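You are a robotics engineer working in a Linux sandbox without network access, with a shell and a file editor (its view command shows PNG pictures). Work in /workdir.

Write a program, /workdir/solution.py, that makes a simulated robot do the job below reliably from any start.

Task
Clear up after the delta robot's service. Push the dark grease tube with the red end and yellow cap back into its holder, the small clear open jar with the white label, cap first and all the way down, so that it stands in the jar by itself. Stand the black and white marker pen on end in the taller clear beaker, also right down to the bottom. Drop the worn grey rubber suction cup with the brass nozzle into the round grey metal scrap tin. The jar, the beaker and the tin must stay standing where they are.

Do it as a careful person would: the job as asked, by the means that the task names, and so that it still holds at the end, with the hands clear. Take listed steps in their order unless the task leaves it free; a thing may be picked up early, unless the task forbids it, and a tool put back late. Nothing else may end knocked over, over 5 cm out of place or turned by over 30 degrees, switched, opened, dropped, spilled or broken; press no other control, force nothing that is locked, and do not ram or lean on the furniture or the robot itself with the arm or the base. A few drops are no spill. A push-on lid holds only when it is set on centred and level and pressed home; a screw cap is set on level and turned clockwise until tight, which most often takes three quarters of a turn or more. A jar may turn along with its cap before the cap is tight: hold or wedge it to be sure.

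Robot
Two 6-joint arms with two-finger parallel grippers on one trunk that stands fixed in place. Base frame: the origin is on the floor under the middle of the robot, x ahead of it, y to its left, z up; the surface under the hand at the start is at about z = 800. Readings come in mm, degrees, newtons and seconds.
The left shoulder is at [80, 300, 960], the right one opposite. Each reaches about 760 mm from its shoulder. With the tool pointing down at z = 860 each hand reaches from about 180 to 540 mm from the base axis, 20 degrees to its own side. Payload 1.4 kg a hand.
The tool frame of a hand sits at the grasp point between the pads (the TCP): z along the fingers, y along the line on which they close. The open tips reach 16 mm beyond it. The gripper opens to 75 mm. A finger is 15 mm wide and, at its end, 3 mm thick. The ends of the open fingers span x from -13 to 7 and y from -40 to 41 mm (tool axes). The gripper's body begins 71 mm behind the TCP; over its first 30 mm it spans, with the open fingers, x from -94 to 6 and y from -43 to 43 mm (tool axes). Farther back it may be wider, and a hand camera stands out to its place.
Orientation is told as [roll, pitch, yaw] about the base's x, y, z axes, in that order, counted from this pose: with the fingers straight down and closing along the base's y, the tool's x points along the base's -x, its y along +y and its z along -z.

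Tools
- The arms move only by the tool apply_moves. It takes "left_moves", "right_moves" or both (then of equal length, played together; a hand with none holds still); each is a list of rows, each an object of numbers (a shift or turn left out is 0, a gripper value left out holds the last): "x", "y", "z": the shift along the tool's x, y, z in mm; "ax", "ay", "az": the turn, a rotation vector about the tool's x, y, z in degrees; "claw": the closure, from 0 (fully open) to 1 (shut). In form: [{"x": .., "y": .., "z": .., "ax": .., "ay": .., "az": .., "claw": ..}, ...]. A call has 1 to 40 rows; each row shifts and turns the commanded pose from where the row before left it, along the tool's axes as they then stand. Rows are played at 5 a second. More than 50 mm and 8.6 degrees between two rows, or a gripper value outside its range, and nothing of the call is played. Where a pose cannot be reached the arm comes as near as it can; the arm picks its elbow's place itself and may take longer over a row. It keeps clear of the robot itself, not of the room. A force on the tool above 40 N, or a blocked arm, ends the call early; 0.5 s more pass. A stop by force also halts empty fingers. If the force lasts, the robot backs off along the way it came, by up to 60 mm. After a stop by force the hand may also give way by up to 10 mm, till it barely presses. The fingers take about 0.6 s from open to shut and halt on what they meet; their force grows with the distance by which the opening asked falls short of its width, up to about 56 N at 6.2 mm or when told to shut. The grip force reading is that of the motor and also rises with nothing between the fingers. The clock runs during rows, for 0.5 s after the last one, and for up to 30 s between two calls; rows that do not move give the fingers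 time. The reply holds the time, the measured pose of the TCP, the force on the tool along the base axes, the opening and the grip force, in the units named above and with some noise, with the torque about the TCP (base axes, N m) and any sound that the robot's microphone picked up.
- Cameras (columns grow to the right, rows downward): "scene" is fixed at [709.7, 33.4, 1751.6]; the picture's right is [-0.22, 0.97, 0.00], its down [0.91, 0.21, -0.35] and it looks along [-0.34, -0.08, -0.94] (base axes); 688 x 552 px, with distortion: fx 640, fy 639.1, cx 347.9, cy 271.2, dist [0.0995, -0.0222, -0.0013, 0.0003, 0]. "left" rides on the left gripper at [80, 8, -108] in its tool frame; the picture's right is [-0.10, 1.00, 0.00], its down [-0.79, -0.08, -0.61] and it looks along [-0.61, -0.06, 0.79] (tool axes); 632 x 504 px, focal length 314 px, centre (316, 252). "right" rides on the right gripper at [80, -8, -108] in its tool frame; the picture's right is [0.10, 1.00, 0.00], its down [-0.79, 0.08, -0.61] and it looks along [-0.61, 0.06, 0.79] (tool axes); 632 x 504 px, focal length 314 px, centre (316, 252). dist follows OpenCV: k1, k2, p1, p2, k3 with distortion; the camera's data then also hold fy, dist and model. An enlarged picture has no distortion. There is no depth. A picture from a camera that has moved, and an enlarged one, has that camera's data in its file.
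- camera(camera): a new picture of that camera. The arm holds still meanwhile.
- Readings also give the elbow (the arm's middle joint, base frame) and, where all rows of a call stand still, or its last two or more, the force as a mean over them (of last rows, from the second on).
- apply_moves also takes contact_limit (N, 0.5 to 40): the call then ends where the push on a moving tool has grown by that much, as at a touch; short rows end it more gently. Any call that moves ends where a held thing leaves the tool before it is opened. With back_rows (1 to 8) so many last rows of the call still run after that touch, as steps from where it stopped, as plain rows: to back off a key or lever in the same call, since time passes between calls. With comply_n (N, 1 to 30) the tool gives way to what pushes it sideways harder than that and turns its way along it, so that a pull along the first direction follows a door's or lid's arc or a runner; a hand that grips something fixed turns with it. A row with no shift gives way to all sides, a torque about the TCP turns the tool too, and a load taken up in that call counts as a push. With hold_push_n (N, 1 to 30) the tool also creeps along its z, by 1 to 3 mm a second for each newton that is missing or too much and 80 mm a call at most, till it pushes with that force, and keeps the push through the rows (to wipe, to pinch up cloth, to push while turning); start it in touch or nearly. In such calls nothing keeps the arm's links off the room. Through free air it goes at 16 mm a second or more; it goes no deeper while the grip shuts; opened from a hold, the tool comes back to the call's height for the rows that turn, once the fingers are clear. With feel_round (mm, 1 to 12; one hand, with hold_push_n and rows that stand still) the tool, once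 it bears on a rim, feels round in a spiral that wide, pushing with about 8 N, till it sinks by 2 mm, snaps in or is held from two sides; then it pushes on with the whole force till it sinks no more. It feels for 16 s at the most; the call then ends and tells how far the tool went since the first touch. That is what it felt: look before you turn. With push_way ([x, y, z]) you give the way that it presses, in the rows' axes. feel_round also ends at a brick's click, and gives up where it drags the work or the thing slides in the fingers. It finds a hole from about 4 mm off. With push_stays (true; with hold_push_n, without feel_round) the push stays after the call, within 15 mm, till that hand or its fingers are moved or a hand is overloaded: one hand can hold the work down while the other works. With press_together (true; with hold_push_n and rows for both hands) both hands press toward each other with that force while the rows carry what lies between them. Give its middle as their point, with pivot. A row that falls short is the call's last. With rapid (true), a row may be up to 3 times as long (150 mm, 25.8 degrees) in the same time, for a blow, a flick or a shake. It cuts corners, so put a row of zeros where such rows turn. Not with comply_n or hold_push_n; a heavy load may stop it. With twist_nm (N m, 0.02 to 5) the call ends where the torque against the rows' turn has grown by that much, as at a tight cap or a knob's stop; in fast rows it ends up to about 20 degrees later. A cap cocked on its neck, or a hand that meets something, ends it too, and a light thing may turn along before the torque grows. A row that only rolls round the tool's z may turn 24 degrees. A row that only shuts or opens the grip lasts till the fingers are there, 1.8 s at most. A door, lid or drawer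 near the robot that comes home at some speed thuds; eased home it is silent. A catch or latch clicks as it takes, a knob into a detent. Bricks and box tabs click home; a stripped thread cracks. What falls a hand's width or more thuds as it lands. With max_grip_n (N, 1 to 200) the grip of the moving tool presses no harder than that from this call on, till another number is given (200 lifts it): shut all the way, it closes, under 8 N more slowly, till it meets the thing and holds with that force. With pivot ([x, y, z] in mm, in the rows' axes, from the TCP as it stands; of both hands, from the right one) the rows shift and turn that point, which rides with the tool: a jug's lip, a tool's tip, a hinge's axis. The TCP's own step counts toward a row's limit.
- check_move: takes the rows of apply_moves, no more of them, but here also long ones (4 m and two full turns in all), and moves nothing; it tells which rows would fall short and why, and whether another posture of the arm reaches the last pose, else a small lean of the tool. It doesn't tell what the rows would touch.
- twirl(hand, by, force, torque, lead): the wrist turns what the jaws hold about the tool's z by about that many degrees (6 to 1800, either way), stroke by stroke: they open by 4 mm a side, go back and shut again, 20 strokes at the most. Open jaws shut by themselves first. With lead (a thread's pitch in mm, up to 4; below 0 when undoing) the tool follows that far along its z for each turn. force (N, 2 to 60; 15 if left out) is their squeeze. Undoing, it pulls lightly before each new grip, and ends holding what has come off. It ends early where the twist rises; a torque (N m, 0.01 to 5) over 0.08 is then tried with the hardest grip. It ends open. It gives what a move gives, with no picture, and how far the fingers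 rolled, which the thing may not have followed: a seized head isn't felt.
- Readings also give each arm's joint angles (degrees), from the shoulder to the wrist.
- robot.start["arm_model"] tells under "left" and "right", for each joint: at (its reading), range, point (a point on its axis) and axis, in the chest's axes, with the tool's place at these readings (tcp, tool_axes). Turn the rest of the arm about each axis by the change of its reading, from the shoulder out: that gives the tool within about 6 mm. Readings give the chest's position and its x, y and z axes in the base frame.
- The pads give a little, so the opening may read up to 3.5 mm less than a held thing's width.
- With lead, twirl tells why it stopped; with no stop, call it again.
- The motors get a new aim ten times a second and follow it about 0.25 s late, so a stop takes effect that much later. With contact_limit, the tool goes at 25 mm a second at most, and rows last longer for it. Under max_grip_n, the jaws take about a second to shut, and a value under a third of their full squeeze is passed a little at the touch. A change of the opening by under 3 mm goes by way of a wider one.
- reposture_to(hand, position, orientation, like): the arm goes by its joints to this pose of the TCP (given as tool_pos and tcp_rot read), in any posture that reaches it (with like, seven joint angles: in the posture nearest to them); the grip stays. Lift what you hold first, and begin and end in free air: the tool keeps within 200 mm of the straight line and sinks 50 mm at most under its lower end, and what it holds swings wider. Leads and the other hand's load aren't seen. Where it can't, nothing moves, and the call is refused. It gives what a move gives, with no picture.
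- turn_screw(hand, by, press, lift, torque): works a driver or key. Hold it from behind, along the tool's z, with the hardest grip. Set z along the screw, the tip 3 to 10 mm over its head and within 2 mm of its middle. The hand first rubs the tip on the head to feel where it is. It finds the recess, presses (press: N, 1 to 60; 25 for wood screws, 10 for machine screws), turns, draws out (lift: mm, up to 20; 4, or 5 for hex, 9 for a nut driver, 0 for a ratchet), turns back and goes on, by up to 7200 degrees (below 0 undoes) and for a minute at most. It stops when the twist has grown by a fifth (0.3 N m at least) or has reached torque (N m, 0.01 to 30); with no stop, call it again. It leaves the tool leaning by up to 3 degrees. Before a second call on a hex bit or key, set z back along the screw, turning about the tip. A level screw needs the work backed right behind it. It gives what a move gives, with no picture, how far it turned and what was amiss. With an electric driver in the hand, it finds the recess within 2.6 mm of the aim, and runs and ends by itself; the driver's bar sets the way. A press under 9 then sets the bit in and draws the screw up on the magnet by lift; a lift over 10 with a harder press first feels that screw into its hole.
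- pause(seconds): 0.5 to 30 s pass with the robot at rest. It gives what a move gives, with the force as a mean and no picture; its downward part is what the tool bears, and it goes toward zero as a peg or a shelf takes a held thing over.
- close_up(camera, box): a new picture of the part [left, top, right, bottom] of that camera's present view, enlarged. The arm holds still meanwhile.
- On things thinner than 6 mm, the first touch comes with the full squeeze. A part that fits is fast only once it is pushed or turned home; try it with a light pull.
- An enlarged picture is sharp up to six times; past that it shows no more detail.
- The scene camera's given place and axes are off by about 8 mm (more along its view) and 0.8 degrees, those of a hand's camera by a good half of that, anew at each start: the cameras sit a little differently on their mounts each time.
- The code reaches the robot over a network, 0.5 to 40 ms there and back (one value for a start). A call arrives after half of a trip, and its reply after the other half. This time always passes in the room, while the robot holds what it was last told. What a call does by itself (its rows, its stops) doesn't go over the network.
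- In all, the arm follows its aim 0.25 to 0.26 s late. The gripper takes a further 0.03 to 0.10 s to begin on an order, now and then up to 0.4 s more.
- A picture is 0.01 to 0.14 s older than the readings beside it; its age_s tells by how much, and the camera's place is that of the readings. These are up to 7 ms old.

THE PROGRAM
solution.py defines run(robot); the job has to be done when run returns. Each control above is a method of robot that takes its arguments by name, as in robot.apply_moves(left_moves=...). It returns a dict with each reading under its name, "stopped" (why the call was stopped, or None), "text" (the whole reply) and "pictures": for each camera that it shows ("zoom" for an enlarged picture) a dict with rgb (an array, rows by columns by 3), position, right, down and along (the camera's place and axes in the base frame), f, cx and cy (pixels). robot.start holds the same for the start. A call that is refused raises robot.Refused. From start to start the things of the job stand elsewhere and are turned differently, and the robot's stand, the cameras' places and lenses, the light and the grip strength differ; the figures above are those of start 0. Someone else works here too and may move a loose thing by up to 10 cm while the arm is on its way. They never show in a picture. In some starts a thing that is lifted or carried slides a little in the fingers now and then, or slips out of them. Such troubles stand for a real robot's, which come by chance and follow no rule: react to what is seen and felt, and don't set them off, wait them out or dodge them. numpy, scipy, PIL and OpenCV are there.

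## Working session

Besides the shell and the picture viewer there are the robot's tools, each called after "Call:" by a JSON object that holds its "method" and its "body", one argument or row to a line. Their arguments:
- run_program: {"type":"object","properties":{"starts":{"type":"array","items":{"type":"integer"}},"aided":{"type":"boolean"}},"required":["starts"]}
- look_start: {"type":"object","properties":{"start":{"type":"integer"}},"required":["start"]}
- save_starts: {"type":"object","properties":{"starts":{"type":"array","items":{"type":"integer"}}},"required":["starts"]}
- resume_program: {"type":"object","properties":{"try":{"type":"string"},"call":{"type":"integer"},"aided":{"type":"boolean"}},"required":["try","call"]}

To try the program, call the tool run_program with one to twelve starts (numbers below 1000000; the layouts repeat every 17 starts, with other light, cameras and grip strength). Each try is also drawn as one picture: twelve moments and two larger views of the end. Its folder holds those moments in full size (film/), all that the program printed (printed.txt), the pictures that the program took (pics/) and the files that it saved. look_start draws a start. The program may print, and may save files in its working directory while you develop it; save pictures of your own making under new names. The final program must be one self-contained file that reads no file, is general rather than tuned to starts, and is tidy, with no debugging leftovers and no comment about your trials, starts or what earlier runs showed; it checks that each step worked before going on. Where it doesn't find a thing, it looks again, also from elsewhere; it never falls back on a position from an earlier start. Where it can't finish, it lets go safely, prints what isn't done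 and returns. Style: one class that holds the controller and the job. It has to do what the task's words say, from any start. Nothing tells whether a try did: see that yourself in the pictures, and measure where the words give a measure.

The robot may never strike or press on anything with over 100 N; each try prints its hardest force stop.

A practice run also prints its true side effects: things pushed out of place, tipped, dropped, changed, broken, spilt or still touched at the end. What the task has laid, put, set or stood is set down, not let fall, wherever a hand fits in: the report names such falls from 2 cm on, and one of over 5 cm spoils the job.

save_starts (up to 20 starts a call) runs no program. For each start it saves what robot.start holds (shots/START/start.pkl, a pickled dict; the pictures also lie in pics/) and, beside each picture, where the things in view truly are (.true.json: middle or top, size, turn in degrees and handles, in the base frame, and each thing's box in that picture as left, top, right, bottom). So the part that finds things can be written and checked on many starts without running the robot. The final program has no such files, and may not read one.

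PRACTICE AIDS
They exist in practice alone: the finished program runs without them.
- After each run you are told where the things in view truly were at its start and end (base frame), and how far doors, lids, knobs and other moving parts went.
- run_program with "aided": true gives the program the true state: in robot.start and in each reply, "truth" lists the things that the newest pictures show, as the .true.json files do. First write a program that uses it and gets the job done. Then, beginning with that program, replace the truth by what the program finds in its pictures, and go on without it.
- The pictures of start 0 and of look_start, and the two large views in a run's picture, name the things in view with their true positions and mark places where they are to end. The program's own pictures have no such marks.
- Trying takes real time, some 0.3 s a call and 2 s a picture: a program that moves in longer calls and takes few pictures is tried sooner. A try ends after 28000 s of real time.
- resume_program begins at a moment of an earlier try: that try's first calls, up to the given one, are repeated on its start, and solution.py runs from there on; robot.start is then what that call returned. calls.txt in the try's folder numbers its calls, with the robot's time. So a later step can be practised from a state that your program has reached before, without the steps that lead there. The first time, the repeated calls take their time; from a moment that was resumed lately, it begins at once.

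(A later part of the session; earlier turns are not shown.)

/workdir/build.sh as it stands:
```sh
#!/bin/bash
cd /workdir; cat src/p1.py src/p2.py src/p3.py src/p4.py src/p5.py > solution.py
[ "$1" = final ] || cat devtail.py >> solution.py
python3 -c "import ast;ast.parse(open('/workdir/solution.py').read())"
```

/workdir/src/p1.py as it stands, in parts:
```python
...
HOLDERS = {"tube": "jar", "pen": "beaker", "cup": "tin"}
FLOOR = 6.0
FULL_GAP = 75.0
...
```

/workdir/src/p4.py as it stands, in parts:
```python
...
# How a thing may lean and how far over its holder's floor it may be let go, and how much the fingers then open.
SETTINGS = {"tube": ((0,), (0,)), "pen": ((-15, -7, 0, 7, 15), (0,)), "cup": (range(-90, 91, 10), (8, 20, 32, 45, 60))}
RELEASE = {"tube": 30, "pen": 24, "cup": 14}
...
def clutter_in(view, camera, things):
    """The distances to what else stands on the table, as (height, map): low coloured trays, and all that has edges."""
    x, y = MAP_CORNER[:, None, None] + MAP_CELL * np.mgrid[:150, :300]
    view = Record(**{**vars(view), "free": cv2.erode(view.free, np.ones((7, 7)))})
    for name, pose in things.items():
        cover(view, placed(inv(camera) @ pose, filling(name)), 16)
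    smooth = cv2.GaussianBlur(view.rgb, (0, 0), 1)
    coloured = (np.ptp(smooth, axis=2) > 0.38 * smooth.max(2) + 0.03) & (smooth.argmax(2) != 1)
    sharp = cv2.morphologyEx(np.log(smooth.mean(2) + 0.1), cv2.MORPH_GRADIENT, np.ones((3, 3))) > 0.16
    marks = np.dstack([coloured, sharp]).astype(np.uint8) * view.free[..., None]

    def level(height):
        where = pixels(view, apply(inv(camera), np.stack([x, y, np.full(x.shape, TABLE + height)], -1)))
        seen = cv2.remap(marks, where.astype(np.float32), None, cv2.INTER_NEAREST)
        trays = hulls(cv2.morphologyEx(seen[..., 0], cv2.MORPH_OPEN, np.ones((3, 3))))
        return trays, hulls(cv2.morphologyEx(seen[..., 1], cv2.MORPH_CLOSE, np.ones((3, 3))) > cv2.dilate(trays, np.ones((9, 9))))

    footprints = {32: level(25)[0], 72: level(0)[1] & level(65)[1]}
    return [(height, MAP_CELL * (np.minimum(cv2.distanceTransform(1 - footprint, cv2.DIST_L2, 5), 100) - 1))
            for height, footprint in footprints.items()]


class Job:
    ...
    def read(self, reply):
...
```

View /workdir/tmp/a.png

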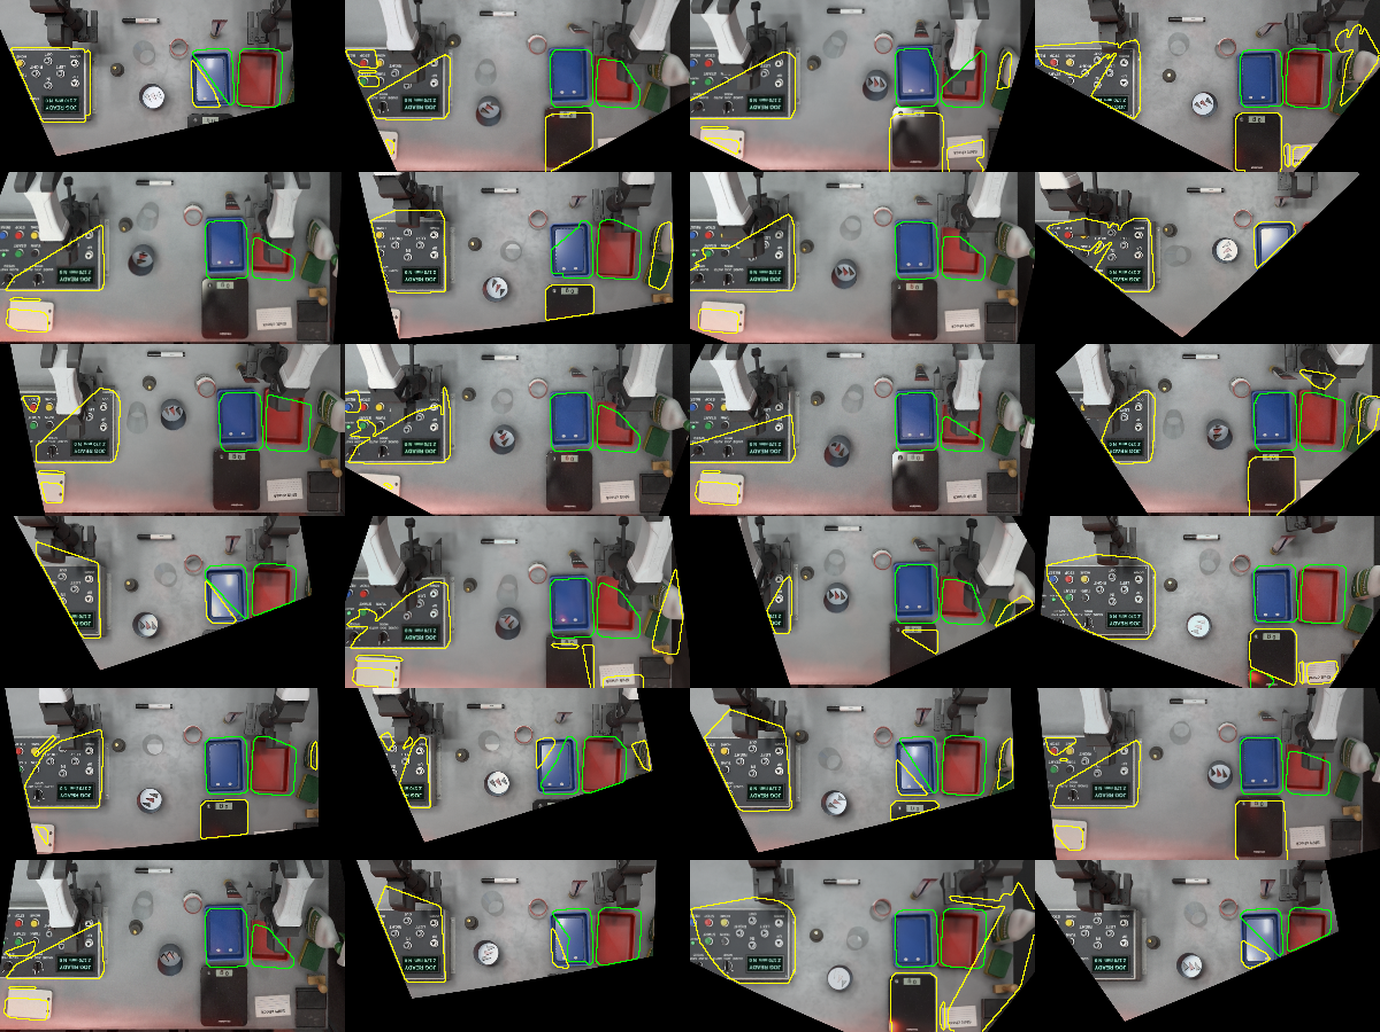

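```bash
cd /workdir; python3 - <<'E'
s=open('src/p4.py').read()
s=s.replace("coloured = (np.ptp(smooth, axis=2) > 0.38 * smooth.max(2) + 0.03) & (smooth.argmax(2) != 1)","red, green, blue = np.moveaxis(smooth, 2, 0)\n    coloured = (red > 1.6 * green + 0.05) | (blue > 1.12 * green + 0.05)")
open('src/p4.py','w').write(s)
E
./build.sh
```

```text
(no output)
```

Call:
{"method": "run_program", "body": {
  "starts": [0],
  "aided": true
}}

```text
start 0: the program ran to its end; ended at 168 s after 143 calls; force stops 0; side effects: none; picture: runs/007_start0/film.png
truly, at the start (base frame, mm): grease tube middle [420.0, 150.0, 875.0], turned -90.0 degrees; nut jar middle [480.0, 20.0, 834.0], turned -90.0 degrees; worn suction cup middle [551.0, -209.0, 823.0], turned 54.0 degrees; scrap tin middle [653.0, -75.0, 830.0], turned -160.0 degrees; marker pen middle [370.0, -120.0, 809.0], turned -90.0 degrees; water beaker middle [506.0, -97.0, 850.0], turned 136.0 degrees; down key middle [538.0, -342.0, 867.0], slid to -0.0 (shut 0.0, open 4.0); out key middle [530.0, -435.0, 867.0], slid to -0.0 (shut 0.0, open 4.0); jog-left key middle [574.0, -392.0, 867.0], slid to -0.0 (shut 0.0, open 4.0); red reject tray middle [590.0, 300.0, 815.0], turned -93.0 degrees; up key middle [608.0, -342.0, 867.0], slid to -0.0 (shut 0.0, open 4.0); spray bottle middle [550.0, 460.0, 935.0], turned -10.0 degrees; jog-right key middle [574.0, -478.0, 867.0], slid to -0.0 (shut 0.0, open 4.0); in key middle [616.0, -435.0, 867.0], slid to -0.0 (shut 0.0, open 4.0); sample tile middle [590.0, 135.0, 809.0], turned -89.0 degrees; blue tile tray middle [590.0, 135.0, 815.0], turned -88.0 degrees
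truly, at the end (base frame, mm): grease tube middle [485.0, 17.0, 879.0], turned -31.0 degrees; nut jar middle [480.0, 20.0, 834.0], turned -90.0 degrees; worn suction cup middle [662.0, -70.0, 834.0], turned 78.0 degrees; scrap tin middle [653.0, -75.0, 830.0], turned -160.0 degrees; marker pen middle [504.0, -96.0, 871.0], turned 24.0 degrees; water beaker middle [506.0, -97.0, 850.0], turned 136.0 degrees; down key middle [538.0, -342.0, 867.0], slid to -0.0 (shut 0.0, open 4.0); spray bottle trigger middle [514.0, 466.0, 1025.0], turned to -0.0 degrees (shut 0.0, open 20.0); out key middle [530.0, -435.0, 867.0], slid to -0.0 (shut 0.0, open 4.0); spray bottle middle [550.0, 460.0, 935.0], turned -10.0 degrees; jog-left key middle [574.0, -392.0, 867.0], slid to -0.0 (shut 0.0, open 4.0); up key middle [608.0, -342.0, 867.0], slid to -0.0 (shut 0.0, open 4.0); red reject tray middle [590.0, 300.0, 815.0], turned -93.0 degrees; jog-right key middle [574.0, -478.0, 867.0], slid to -0.0 (shut 0.0, open 4.0); home key middle [538.0, -530.0, 867.0], slid to -0.0 (shut 0.0, open 4.0); sample tile middle [590.0, 135.0, 809.0], turned -89.0 degrees
truly, parts that move: down key slides from 0 (shut) to 4 (open) mm: -0 at the start, -0 to -0 on the way, -0 at the end; out key slides from 0 (shut) to 4 (open) mm: -0 at the start, -0 to -0 on the way, -0 at the end; jog-left key slides from 0 (shut) to 4 (open) mm: -0 at the start, -0 to -0 on the way, -0 at the end; up key slides from 0 (shut) to 4 (open) mm: -0 at the start, -0 to -0 on the way, -0 at the end; jog-right key slides from 0 (shut) to 4 (open) mm: -0 at the start, -0 to -0 on the way, -0 at the end; in key slides from 0 (shut) to 4 (open) mm: -0 at the start, -0 to -0 on the way, -0 at the end; home key slides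 from 0 (shut) to 4 (open) mm: -0 at the start, -0 to -0 on the way, -0 at the end; turn key slides from 0 (shut) to 4 (open) mm: -0 at the start, -0 to -0 on the way, -0 at the end
calls 144 cpu 33
```

View /workdir/runs/007_start0/film.png

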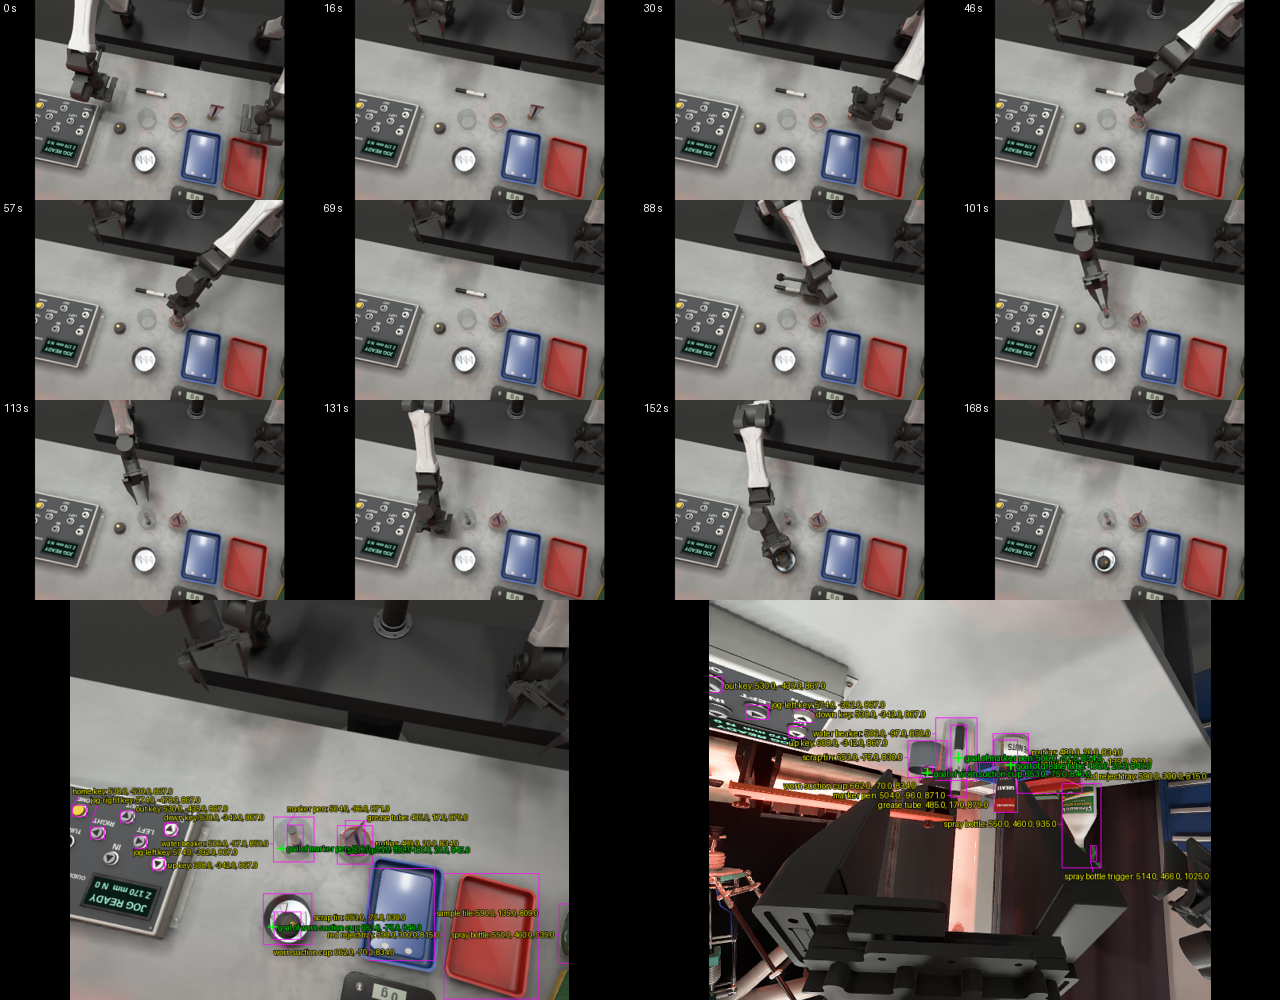

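```bash
cd /workdir; cut -c1-190 runs/007_start0/notes.txt | grep -v "^#[0-9]* \(camera\|close_up\)" | head -150
```

```text
#1 move left 7 rows t 2.1 pos [297.1 301.2 894.7] F [3.9 0.6 1.2] gap 75.1 0.1  
     reached left off [ 1.1 -0.2 -0.1 -0.1  0.5  0. ] lead [-1.1  0.2  0.1  0.1 -0.5 -0. ]
#2 move left 12 rows t 5.1 pos [ 257.5  280.3 1001.4] F [ 1.4 -1.2  1.6] gap 75.1 0.0  
     reached left off [-0.4  0.4 -0.5 -0.1  0.4 -0.4] lead [ 0.4 -0.4  0.5  0.1 -0.4  0.4]
#3 move right 7 rows t 7.0 pos [ 298.7 -299.4  893. ] F [ 2.9 -1.   0.9] gap 75.1 0.1  
     reached right off [-1.9 -0.2  0.8 -0.1  0.3 -0.1] lead [ 1.9  0.  -0.8 -0.  -0.3  0.1]
#4 move right 12 rows t 9.9 pos [ 260.9 -281.  1003. ] F [2.4 1.4 4.6] gap 75.1 0.0  
     reached right off [-3.2 -3.  -0.1  0.5 -0.2 -0.2] lead [ 3.2  3.   0.  -0.5  0.2  0.2]
     cands jar [(0.81, 458, 43, 832)]
     confirm jar True [458.7  44.  834. ] err [-19.3  22.6   0. ] tilt 0/0
     cands tin [(0.53, 636, -49, 842)]
     confirm tin True [636.6 -49.2 830. ] err [-18.5  23.7   0. ] tilt 0/0
     cands cup [(0.87, 531, -184, 818)]
     confirm cup True [ 531.6 -184.7  823. ] err [-17.1  23.2  -0. ] tilt 0/0
     cands pen [(0.77, 351, -98, 803), (0.71, 352, -98, 805), (0.48, 594, 218, 804)]
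     confirm pen True [351.3 -99.  809. ] err [-17.   21.4   0. ] tilt 90/0
     cands tube [(0.67, 396, 173, 861), (0.56, 400, 172, 875)]
     confirm tube True [396.2 173.5 875. ] err [-15.6  20.8  -0. ] tilt 0/0
     cands beaker [(0.85, 487, -78, 830)]
     confirm beaker True [487.3 -78.8 849.8] err [-13.2  19.7  -0.3] tilt 0/0
     learn left fingers 0.79/1.00 fingers 0.90/1.00 jar 0.31/1.00 tin 0.39/0.84 cup 0.44/0.62 pen 0.57/1.00 tube 0.70/1.00 beaker 0.24/0.92
     learn right jar 0.61/1.00 tin 0.71/1.00 cup 0.69/1.00 pen 0.82/1.00 tube 0.69/1.00 beaker 0.51/1.00
     check scene there jar 0.80/1.00 jar+ 0.80/1.00 err [-3.1  8.2  0.1] tilt 0/0
     check scene there tin 0.68/1.00 tin+ 0.54/1.00 err [-0.5  9.9 -0.1] tilt 0/0
     check scene there cup 0.86/1.00 cup+ 0.86/1.00 err [0.6 8.3 0. ] tilt 0/0
     check scene there pen 0.78/1.00 pen+ 0.78/1.00 err [-0.8  6.1 -0. ] tilt 90/0
     check scene there tube 0.68/1.00 tube+ 0.68/1.00 err [-4.9  8.1  0. ] tilt 0/0
     check scene there beaker 0.84/1.00 beaker+ 0.87/1.00 err [-0.6  7.9 -0.3] tilt 0/0
GRASP tube {'cost': 11.0, 'hand': 'left', 'heading': 270.4, 'pitch': 40.0, 'hold': 105.0, 'gap': 45.0} [  0.6 -30.    0.    0. ] 0.1s
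#15 move left 13 rows t 21.5 pos [423.2 200.5 963.3] F [-5.1  0.1 -1.4] gap 45.1 0.1  
     reached left off [ 0.8  0.3 -2.5 -0.4  0.6 -0.3] lead [-0.9 -0.4  2.6  0.4 -0.6  0.3]
     learn left jar 0.66/1.00 tin 0.48/1.00 cup 0.52/1.00 pen 0.73/1.00 beaker 0.36/0.50
     check left there tube 0.46/1.00 tube+ 0.51/1.00 err [-5.4  6.3  0. ] tilt 0/0
     learn left jar 0.67/1.00 tin 0.52/1.00 cup 0.50/1.00 pen 0.72/1.00 beaker 0.31/0.51
     check left there tube 0.47/1.00 tube+ 0.51/1.00 err [-5.5  6.3  0.1] tilt 0/0
#18 move left 6 rows t 24.3 pos [422.5 165.5 934.2] F [1.3 0.9 1.8] gap 45.1 0.0  
#19 move left 2 rows t 25.2 pos [421.7 164.5 933. ] F [0.  1.2 1.5] gap 45.1 0.1  
#20 move left 2 rows t 26.1 pos [419.7 165.1 928.6] F [-1.3  0.7  0.2] gap 45.1 0.1  
#21 move left 2 rows t 27.1 pos [420.6 167.1 928.7] F [-0.7 -0.8 -1.3] gap 45.1 0.1  
     reached left off [ 1.9 -1.   1.3  0.3  0.1 -0.2] lead [ 1.6 -0.3  1.5 -0.1  0.2  0. ]
     learn left jar 0.68/1.00 tin 0.52/1.00 cup 0.51/1.00 pen 0.70/1.00 beaker 0.40/0.32
     check left there tube 0.50/1.00 tube+ 0.52/1.00 err [-5.6  6.5  0.1] tilt 0/0
#23 move left 5 rows t 29.1 pos [421.6 148.7 909.3] F [1.7 0.9 1.1] gap 45.1 0.0  
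#24 move left 2 rows t 30.0 pos [420.3 149.  904.4] F [-3.4  1.2 -0.6] gap 45.1 0.2  
#25 move left 2 rows t 30.9 pos [423.4 147.6 908. ] F [0.6 1.2 0.5] gap 45.1 0.0  
#26 move left 2 rows t 31.9 pos [423.3 147.5 908. ] F [0.4 1.2 1.3] gap 45.1 0.0  
     reached left off [-0.4  1.6 -0.2 -0.1 -0.   0.1] lead [ 0.3 -2.9  2.2  0.6  0.1 -0. ]
     learn left jar 0.60/0.87 tin 0.56/1.00 cup 0.40/1.00 pen 0.52/0.63 beaker 0.17/0.28
     check left there tube 0.51/1.00 tube+ 0.51/1.00 err [-5.6  6.9  0. ] tilt 0/0
#28 move left 3 rows t 33.6 pos [418.7 145.7 905.7] F [ 0.4  0.9 -0.2] gap 45.1 0.1  
#29 move left 2 rows t 34.5 pos [419.3 146.7 906.1] F [ 2.3 -0.4 -0.3] gap 45.1 0.1  
#30 move left 2 rows t 35.5 pos [419.2 146.9 906.1] F [-0.6 -0.3 -1.1] gap 45.1 0.0  
#31 move left 2 rows t 36.4 pos [420.4 145.6 906.3] F [ 2.2 -0.9 -1.6] gap 45.1 0.2  
     reached left off [0.2 0.  1.4 0.1 0.1 0. ] lead [-3.   0.4 -2.9 -0.5 -0.4  0.5]
#32 move left 4 rows t 37.9 pos [420.6 146.1 906.3] F [ 1.6  0.  -1.1] gap 25.9 0.1  
#33 move left 4 rows t 39.8 pos [420.7 146.1 906.5] F [ 1.9 -0.3  0.7] gap 16.3 21.0  
#34 move left 5 rows t 41.4 pos [418.5 146.4 937.2] F [ 0.  -0.1 -2.2] gap 16.3 20.9  
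     reached left off [ 2.9 -2.2  3.3  0.6  0.1 -0.4] lead [-6.3  2.1 -5.6 -1.  -0.5  1. ]
     check left there tube 0.53/0.93 tube+ 0.61/0.94 err [-5.5  5.   1.3] tilt 2/1
#36 move left 20 rows t 46.5 pos [476.4  16.3 996.1] F [ 4.4 -2.7  0.7] gap 16.3 21.4  
     reached left off [6.8 0.9 2.6 0.1 1.5 0.1] lead [-7.2 -1.6 -2.3 -0.1 -1.4 -0.2]
     check left there tube 0.62/0.94 tube+ 0.67/0.94 err [-3.7  6.7  0.5] tilt 3/1
     learn left tin 0.52/0.39 cup 0.72/1.00 beaker 0.57/1.00
     check left there jar 0.78/0.40 jar+ 0.78/0.40 err [-4.   6.6 -0. ] tilt 0/0
     learn right tin 0.72/1.00 cup 0.78/1.00 pen 0.78/1.00 tube 0.45/0.45 beaker 0.42/1.00
     check right there jar 0.53/1.00 jar+ 0.53/1.00 err [-3.9  6.4 -0. ] tilt 0/0
     learn scene tin 0.67/1.00 cup 0.87/1.00 pen 0.76/1.00 tube 0.54/0.46 beaker 0.86/1.00
     check scene there jar 0.69/0.80 jar+ 0.70/0.80 err [-3.8  6.3 -0. ] tilt 0/0
#40 move left 3 rows t 49.3 pos [477.9  14.  994.8] F [ 4.4 -2.8  0.5] gap 16.3 20.8  
     reached left off [ 3.   0.   4.6 -0.   1.  -0.1] lead [-10.3  -1.8  -7.4  -0.   -2.4  -0.1]
#41 move left 4 rows t 50.6 pos [477.   14.4 983.9] F [ 5.5 -1.4  0. ] gap 16.3 20.9  
     reached left off [-0.3 -0.1 -0.4  0.1 -0.1 -0.1] lead [-10.   -1.8  -6.9  -0.1  -2.4  -0. ]
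     check left there tube 0.64/0.93 tube+ 0.63/0.93 err [-2.5  6.2  3.6] tilt 1/4
     learn left tin 0.67/0.40 cup 0.73/1.00 beaker 0.53/1.00
     check left there jar 0.79/0.43 jar+ 0.79/0.43 err [-3.8  6.3 -0. ] tilt 0/0
     learn right tin 0.72/1.00 cup 0.80/1.00 pen 0.80/1.00 tube 0.50/0.53 beaker 0.40/1.00
     check right there jar 0.51/1.00 jar+ 0.52/1.00 err [-3.8  6.2  0. ] tilt 0/0
     learn scene tin 0.67/1.00 cup 0.87/1.00 pen 0.77/1.00 tube 0.45/0.48 beaker 0.86/1.00
     check scene there jar 0.69/0.77 jar+ 0.69/0.77 err [-3.7  6.1  0. ] tilt 0/0
#45 move left 7 rows t 54.1 pos [475.1  15.2 956.2] F [ 2.8 -1.1  0.7] gap 16.3 21.1  
#46 move left 2 rows t 55.1 pos [474.8  16.2 952.7] F [ 2.5 -0.7  0. ] gap 16.3 21.1  
#47 move left 2 rows t 56.0 pos [474.7  16.3 952.4] F [-4.2  2.1 -2.8] gap 16.3 20.9  
#48 move left 2 rows t 56.9 pos [476.4  15.2 951.5] F [-4.5  2.9 -1.8] gap 16.3 21.2  
     reached left off [-1.  -0.   0.1 -0.1 -0.2  0.1] lead [-4.5 -1.5  0.9  0.3 -0.7  0. ]
     check left there tube 0.61/0.94 tube+ 0.59/0.93 err [-1.6  5.4  2.6] tilt 1/4
     learn left tin 0.71/0.42 cup 0.71/1.00 beaker 0.48/1.00
     check left there jar 0.81/0.80 jar+ 0.82/0.80 err [-3.7  6.2  0. ] tilt 0/0
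     learn right tin 0.71/1.00 cup 0.81/1.00 pen 0.81/1.00 tube 0.49/0.55 beaker 0.41/1.00
     check right there jar 0.53/0.82 jar+ 0.53/0.82 err [-3.6  6.1  0. ] tilt 0/0
     learn scene tin 0.68/1.00 cup 0.88/1.00 pen 0.77/1.00 tube 0.37/0.47 beaker 0.86/1.00
     check scene there jar 0.72/0.68 jar+ 0.72/0.68 err [-3.6  6.1  0. ] tilt 0/0
#52 move left 8 rows t 60.6 pos [476.4  15.1 915.1] F [-2.   2.   1.7] gap 16.3 21.5  
     reached left off [-4.3 -0.6 -2.8 -0.1 -0.4 -0. ] lead [ 0.2 -0.7  3.3  0.4 -0.3 -0.1]
     check left there tube 0.48/0.52 tube+ 0.49/0.52 err [-1.6  5.9  3. ] tilt 0/5
RELEASE tube err [-1.6  5.9  3. ] tilt 0/5 truth [479.0, 19.0, 880.0] holder err [-3.6  6.1  0. ] tilt 0/0
#54 move left 4 rows t 62.4 pos [476.9  14.5 915.6] F [-0.5 -0.3  1.8] gap 46.2 0.1  
#55 move left 8 rows t 64.5 pos [447.   33.6 961.8] F [ 2.9 -1.6  0.4] gap 46.2 0.1  
     reached left off [ 1.   1.6  5.9  0.1 -0.  -0.1] lead [ 0.1 -2.1 -2.7  0.3 -0.   0.1]
#56 move left 16 rows t 68.3 pos [ 263.8  276.9 1007.1] F [ 1.5 -0.5  1.9] gap 75.1 0.1  
     reached left off [-2.   2.4 -1.  -0.4 -0.1  0.3] lead [ 2.2 -2.4  1.1  0.4  0.1 -0.3]
     cands tube [(0.47, 481, 22, 881), (0.39, 481, 19, 883), (0.39, 481, 27, 878)]
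INSIDE tube True err [-3.7  5.6  3. ] tilt 1/0
     check scene there jar 0.77/0.92 jar+ 0.77/0.93 err [-3.6  6.   0. ] tilt 0/0
     check scene there tin 0.69/1.00 tin+ 0.68/1.00 err [-0.9  6.7  0.1] tilt 0/0
     check scene there cup 0.87/1.00 cup+ 0.87/1.00 err [-0.5  4.9 -0. ] tilt 0/0
     check scene there pen 0.77/1.00 pen+ 0.78/1.00 err [-2.2  3.9 -0.1] tilt 90/0
     check scene there beaker 0.86/1.00 beaker+ 0.87/1.00 err [-1.7  5.4 -0.3] tilt 0/0
GRASP pen {'cost': 12.5, 'hand': 'right', 'heading': 90.5, 'pitch': -5.0, 'hold': 117.0, 'gap': 48.0} [ 0.9 30.   0.   0. ] 0.3s
#59 move right 16 rows t 73.6 pos [371.6 -62.6 885.8] F [-3.8 -3.7 -0.3] gap 48.1 0.1  
     reached right off [-0.9 -1.5 -3.1 -0.  -0.4  0.5] lead [ 0.5  1.1  3.2  0.   0.4 -0.5]
     learn right jar 0.66/0.53 beaker 0.78/0.47 tube 0.39/0.46
     check right there pen 0.78/0.75 pen+ 0.78/0.75 err [-1.5  3.8 -0.1] tilt 90/0
     learn right jar 0.65/0.52 beaker 0.78/0.47 tube 0.65/0.31
     check right there pen 0.78/0.75 pen+ 0.79/0.75 err [-1.5  3.8 -0.1] tilt 90/0
#62 move right 6 rows t 76.4 pos [370.5 -67.6 850.3] F [0.1 0.1 1.9] gap 48.1 0.0  
#63 move right 2 rows t 77.3 pos [370.1 -69.5 846.7] F [-1.2 -0.6  1.7] gap 48.1 0.1  
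#64 move right 2 rows t 78.3 pos [369.4 -70.6 847. ] F [-3.3 -2.9 -0.4] gap 48.1 0.0  
#65 move right 2 rows t 79.2 pos [369.9 -70.7 847. ] F [-2.6 -1.5 -0.1] gap 48.1 0.0  
     reached right off [ 1.3  0.2  1.5 -0.1  0.4 -0.1] lead [-0.   0.   0.6  0.2 -0.3  0.3]
     learn right jar 0.63/0.58 beaker 0.76/0.26
     check right there pen 0.84/0.76 pen+ 0.84/0.74 err [-1.3  3.7 -0.1] tilt 90/0
#67 move right 5 rows t 81.2 pos [373.1 -70.3 823.1] F [-0.6  0.4  1.3] gap 48.1 0.0  
#68 move right 2 rows t 82.1 pos [371.5 -72.2 818.9] F [-0.9  0.4  2.9] gap 48.1 0.2  
     reached right off [-0.2 -0.2 -0.2  0.1 -0.   0.1] lead [ 2.1  0.8  5.3 -0.7  0.2  0.1]
     learn right jar 0.81/0.40
     check right there pen 0.84/0.74 pen+ 0.84/0.74 err [-1.2  3.8 -0.1] tilt 90/0
#70 move right 4 rows t 84.1 pos [370.8 -72.4 819. ] F [-1.3 -0.2  0.7] gap 28.1 0.1  
#71 move right 4 rows t 86.0 pos [370.6 -72.6 818.9] F [-0.9  0.2  3.4] gap 15.9 27.2  
#72 move right 5 rows t 87.5 pos [367.9 -75.7 842.4] F [-1.   0.1 -1.6] gap 15.9 26.8  
     reached right off [ 2.   2.8 11.7 -1.   0.8 -0.1] lead [-0.  -2.8 -6.5  0.6 -0.6  0.2]
     check right there pen 0.70/0.53 pen+ 0.69/0.53 err [-1.7  3.5  0.6] tilt 90/1
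#74 move right 32 rows t 94.8 pos [ 506.2  -98.4 1029.7] F [2.5 1.8 0.5] gap 15.9 26.8  
     reached right off [ 5.3  0.2  2.3  0.2  1.4 -0.2] lead [-5.  -0.7 -2.6 -0.2 -1.4  0.3]
     check right there pen 0.83/0.54 pen+ 0.81/0.53 err [1.  2.7 2.9] tilt 2/88
     learn right 
     check right hidden  err [-0.8  5.2 -0.3] tilt 0/0
     learn left jar 0.42/0.82 tin 0.47/0.89 cup 0.54/0.93 pen 0.35/0.34 tube 0.53/0.57
     check left gone beaker 0.41/0.62 beaker+ 0.24/0.47 err [-1.   3.9 -0.3] tilt 0/0
     learn scene jar 0.75/0.95 tin 0.68/1.00 cup 0.87/1.00 pen 0.59/0.54 tube 0.46/0.93
     check scene there beaker 0.83/0.90 beaker+ 0.85/0.90 err [-1.   3.8 -0.3] tilt 0/0
#78 move right 3 rows t 97.0 pos [ 504.3  -99.4 1032.9] F [ 3.9  0.9 -0.8] gap 15.9 27.0  
     reached right off [ 2.2  0.3 -0.1 -0.1 -0.3  0.1] lead [-6.7 -1.5 -2.2 -0.  -1.1  0.1]
#79 move right 4 rows t 98.3 pos [ 503.8 -100.6 1026.6] F [-1.4  1.1  2.1] gap 15.9 26.8  
#80 move right 2 rows t 99.2 pos [ 503.5 -100.7 1020. ] F [-0.2  0.6  2. ] gap 15.9 26.9  
#81 move right 2 rows t 100.2 pos [ 504.5 -100.5 1014.2] F [-1.3 -0.8  0.9] gap 15.9 27.0  
#82 move right 2 rows t 101.1 pos [ 504.   -99.8 1014.5] F [-1.2 -0.9 -1.3] gap 15.9 26.9  
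     reached right off [ 3.7  0.  -0.1 -0.1  0.3  0.1] lead [-4.3  0.1  1.5 -0.2 -0.5 -0.2]
     check right there pen 0.83/0.55 pen+ 0.81/0.53 err [1.6 1.5 2.2] tilt 0/90
     learn right 
     check right hidden  err [-1.   3.8 -0.3] tilt 0/0
```

```bash
cd /workdir; cut -c1-170 runs/007_start0/notes.txt | grep -v "^#[0-9]* \(camera\|close_up\)" | tail -n +151 | grep -v "learn\| 2 rows"; sed -i 's/^FLOOR = 6.0/FLOOR = 4.0/' src/p1.py; sed -i 's/(8, 20, 32, 45, 60)/(12, 22, 34, 46, 60)/' src/p4.py; ./build.sh
```

```text
     check left gone beaker 0.39/0.62 beaker+ 0.21/0.47 err [-0.9  3.8 -0.3] tilt 0/0
     check scene there beaker 0.82/0.90 beaker+ 0.84/0.90 err [-0.9  3.7 -0.3] tilt 0/0
#86 move right 6 rows t 103.7 pos [506.7 -98.8 991.2] F [-1.2  0.6  2.1] gap 15.9 27.5  
     reached right off [ 0.7 -0.4  0.2  0.2  0.  -0.2] lead [ 1.3  0.  -0.7 -0.1 -0.2  0.1]
     check right there pen 0.80/0.51 pen+ 0.79/0.52 err [0.6 2.6 1.8] tilt 0/90
     check right hidden  err [-0.9  3.7 -0.3] tilt 0/0
     check left gone beaker 0.39/0.62 beaker+ 0.20/0.46 err [-0.8  3.7 -0.3] tilt 0/0
     check scene there beaker 0.80/0.88 beaker+ 0.82/0.88 err [-0.8  3.6 -0.3] tilt 0/0
#92 move right 11 rows t 109.3 pos [ 503.4 -100.   915.4] F [-0.3  0.4  2.8] gap 15.9 27.2  
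     reached right off [-1.4 -0.4 -0.2  0.3  0.1 -0.1] lead [ 3.2 -0.3 -0.1 -0.3 -0.2  0.1]
     check right there pen 0.82/0.51 pen+ 0.75/0.52 err [1.8 2.2 0.3] tilt 0/91
RELEASE pen err [1.8 2.2 0.3] tilt 0/91 truth [503.0, -96.0, 872.0] holder err [-0.8  3.6 -0.3] tilt 0/0
#94 move right 4 rows t 111.1 pos [503.4 -99.5 915.4] F [ 0.8 -0.2  2.2] gap 40.0 0.0  
#95 move right 7 rows t 113.0 pos [ 456.4 -126.7  925.9] F [0.9 2.3 0.7] gap 40.0 0.0  
     reached right off [ 4.9 -0.4  1.   0.1  0.4  0.2] lead [-1.6 -0.4 -1.4 -0.3 -0.5  0. ]
#96 move right 14 rows t 116.4 pos [ 260.  -280.1  994.4] F [ 0.4  2.6 -1.6] gap 74.7 0.0  
     reached right off [-0.2 -0.9  1.7  0.3  0.4  0.1] lead [ 0.2  0.9 -1.6 -0.3 -0.4 -0.1]
     cands pen [(0.62, 504, -93, 875), (0.51, 504, -93, 871)]
INSIDE pen True err [0.4 2.5 4.7] tilt 1/90
     check scene there jar 0.76/0.93 jar+ 0.76/0.93 err [-2.3  4.3  0. ] tilt 0/0
     check scene there tin 0.68/1.00 tin+ 0.69/1.00 err [-0.   4.7  0.1] tilt 0/0
     check scene there cup 0.87/1.00 cup+ 0.87/1.00 err [ 0.4  3.1 -0. ] tilt 0/0
     check scene there beaker 0.80/1.00 beaker+ 0.82/1.00 err [-0.7  3.6 -0.3] tilt 0/0
GRASP cup {'cost': 15.9, 'hand': 'right', 'heading': 15.0, 'pitch': 40.0, 'hold': 24.0, 'gap': 72.0} [ 16.2  40.  -30.   45. ] 1.1s
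#99 move right 14 rows t 122.2 pos [ 511.9 -218.9  878.8] F [-0.7 -0.2  1.5] gap 71.8 0.0  
     reached right off [-4.7  0.3 -3.2 -0.3 -0.5 -0.1] lead [ 4.6 -0.4  3.1  0.3  0.5  0.1]
     check right there cup 0.80/1.00 cup+ 0.80/1.00 err [ 0.6  3.1 -0. ] tilt 0/0
     check right there cup 0.81/1.00 cup+ 0.81/1.00 err [1.3 3.1 0. ] tilt 0/0
#102 move right 6 rows t 124.6 pos [ 529.1 -214.8  838.4] F [-4.  -0.4  0.1] gap 71.8 0.0  
     reached right off [1.2 1.2 2.1 0.1 0.2 0.3] lead [ 1.4  1.   0.9 -0.2  0.2  0. ]
     check right there cup 0.77/1.00 cup+ 0.77/1.00 err [1.2 3.1 0. ] tilt 0/0
#107 move right 5 rows t 129.5 pos [ 549.6 -206.7  818.2] F [-4.1 -1.3  1.1] gap 71.8 0.1  
     reached right off [-2.4 -0.4  0.3  0.1 -0.2 -0.1] lead [ 4.4  0.   2.2 -0.1  0.4 -0.1]
     check right there cup 0.69/1.00 cup+ 0.71/1.00 err [1.1 3.  0. ] tilt 0/0
#112 move right 3 rows t 133.7 pos [ 553.2 -207.4  818.3] F [ 2.5  0.5 -0.4] gap 71.8 0.1  
     reached right off [ 1.3  0.2  0.8 -0.   0.2 -0.2] lead [-1.  -1.3 -0.9 -0.1 -0.2 -0.1]
#116 move right 4 rows t 138.0 pos [ 553.2 -207.5  818.5] F [-1.4  1.3 -0.5] gap 51.8 0.0  
#117 move right 4 rows t 139.5 pos [ 553.1 -207.4  818.4] F [-2.9  0.2 -0.6] gap 46.6 21.2  
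#118 move right 5 rows t 141.0 pos [ 551.5 -208.   845.6] F [ 1.8  0.2 -2.1] gap 46.6 21.9  
     reached right off [ 6.4 -0.1  4.8 -0.1  0.8 -0. ] lead [-7.3 -1.4 -5.7 -0.1 -1.  -0.1]
     check right there cup 0.60/0.97 cup+ 0.62/0.97 err [0.6 1.9 0.7] tilt 1/1
#120 move right 20 rows t 146.1 pos [656.2 -73.3 910.8] F [-6.1 -3.1  0.2] gap 46.6 21.2  
     reached right off [ 3.1  0.2 -1.6 -0.2  0.7  0.2] lead [-3.1 -0.1  1.7  0.2 -0.7 -0.3]
     check right there cup 0.58/0.98 cup+ 0.58/0.97 err [-1.3  4.1  1.1] tilt 29/28
     check right there tin 0.72/0.67 tin+ 0.75/0.67 err [0.7 4.8 0.1] tilt 0/0
     check left there tin 0.60/0.84 tin+ 0.69/0.80 err [0.6 4.5 0.1] tilt 0/0
     check scene there tin 0.67/0.80 tin+ 0.62/0.80 err [-0.1  5.8  0.1] tilt 0/0
#124 move right 3 rows t 148.3 pos [658.3 -72.  913.6] F [-3.8 -2.   0.1] gap 46.6 21.3  
     reached right off [-1.4 -1.2  1.1  0.2  0.1 -0.2] lead [-1.4  0.7  1.1  0.2 -0.8 -0.1]
#125 move right 5 rows t 149.8 pos [659.  -71.5 903. ] F [ 0.7 -0.4  1.1] gap 46.6 22.2  
     reached right off [-1.   0.  -0.1  0.2 -0.3 -0. ] lead [ 7.4  2.1  1.5 -0.4  0.5  0.2]
     check right there cup 0.55/0.96 cup+ 0.55/0.97 err [0.3 6.3 1.6] tilt 30/29
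     check right there tin 0.57/0.64 tin+ 0.14/0.34 err [-0.1  5.8  0.1] tilt 0/0
     check left there tin 0.62/0.83 tin+ 0.65/0.81 err [-0.1  5.8  0.1] tilt 0/0
     check scene there tin 0.67/0.80 tin+ 0.51/0.80 err [-0.1  5.8  0.1] tilt 0/0
#130 move right 5 rows t 153.3 pos [655.7 -70.6 878.5] F [0.9 0.5 1.9] gap 46.6 21.7  
     reached right off [ 0.6  0.7  0.2 -0.   0.2 -0.1] lead [ 7.2 -0.3  1.  -0.2 -0.   0.2]
     check right there cup 0.61/0.65 cup+ 0.59/0.66 err [0.4 4.4 0.7] tilt 30/29
     check right gone tin 0.16/0.68 tin+ 0.10/0.46 err [-0.1  5.8  0.1] tilt 0/0
     check left there tin 0.61/0.74 tin+ 0.65/0.71 err [-0.1  5.8  0.1] tilt 0/0
     check scene there tin 0.67/0.81 tin+ 0.42/0.80 err [-0.1  5.7  0.1] tilt 0/0
#135 move right 3 rows t 156.5 pos [655.7 -72.5 877.2] F [-2.4 -0.5  1.8] gap 46.6 21.9  
     reached right off [-0.5 -0.7  0.5  0.1 -0.1 -0.1] lead [ 2.2 -1.7  0.5 -0.2  0.2  0.4]
     check right there cup 0.59/0.71 cup+ 0.61/0.68 err [0.7 3.7 0.8] tilt 31/29
RELEASE cup err [0.7 3.7 0.8] tilt 31/29 truth [652.0, -73.0, 884.0] holder err [-0.1  5.7  0.1] tilt 0/0
#140 move right 4 rows t 161.4 pos [657.2 -71.7 879.6] F [-0.4  0.2 -0.3] gap 60.7 0.1  
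#141 move right 8 rows t 163.6 pos [ 618.3 -103.8  902.3] F [ 6.2  2.2 -2. ] gap 60.7 0.0  
     reached right off [ 7.6  0.   3.7 -0.1  1.   1.2] lead [-5.  -2.2 -3.8 -0.1 -0.8 -0.8]
#142 move right 20 rows t 168.1 pos [ 259.7 -281.8  998.2] F [0.9 0.5 1.1] gap 74.7 0.1  
     reached right off [-2.  -1.8 -1.9  0.4 -0.1 -0. ] lead [ 2.   2.   1.4 -0.4  0.1  0. ]
     cands cup [(0.87, 664, -76, 814), (0.77, 661, -60, 830), (0.77, 663, -61, 845), (0.73, 670, -65, 832)]
INSIDE cup True err [  2.8  -6.1 -19.6] tilt 158/19
```

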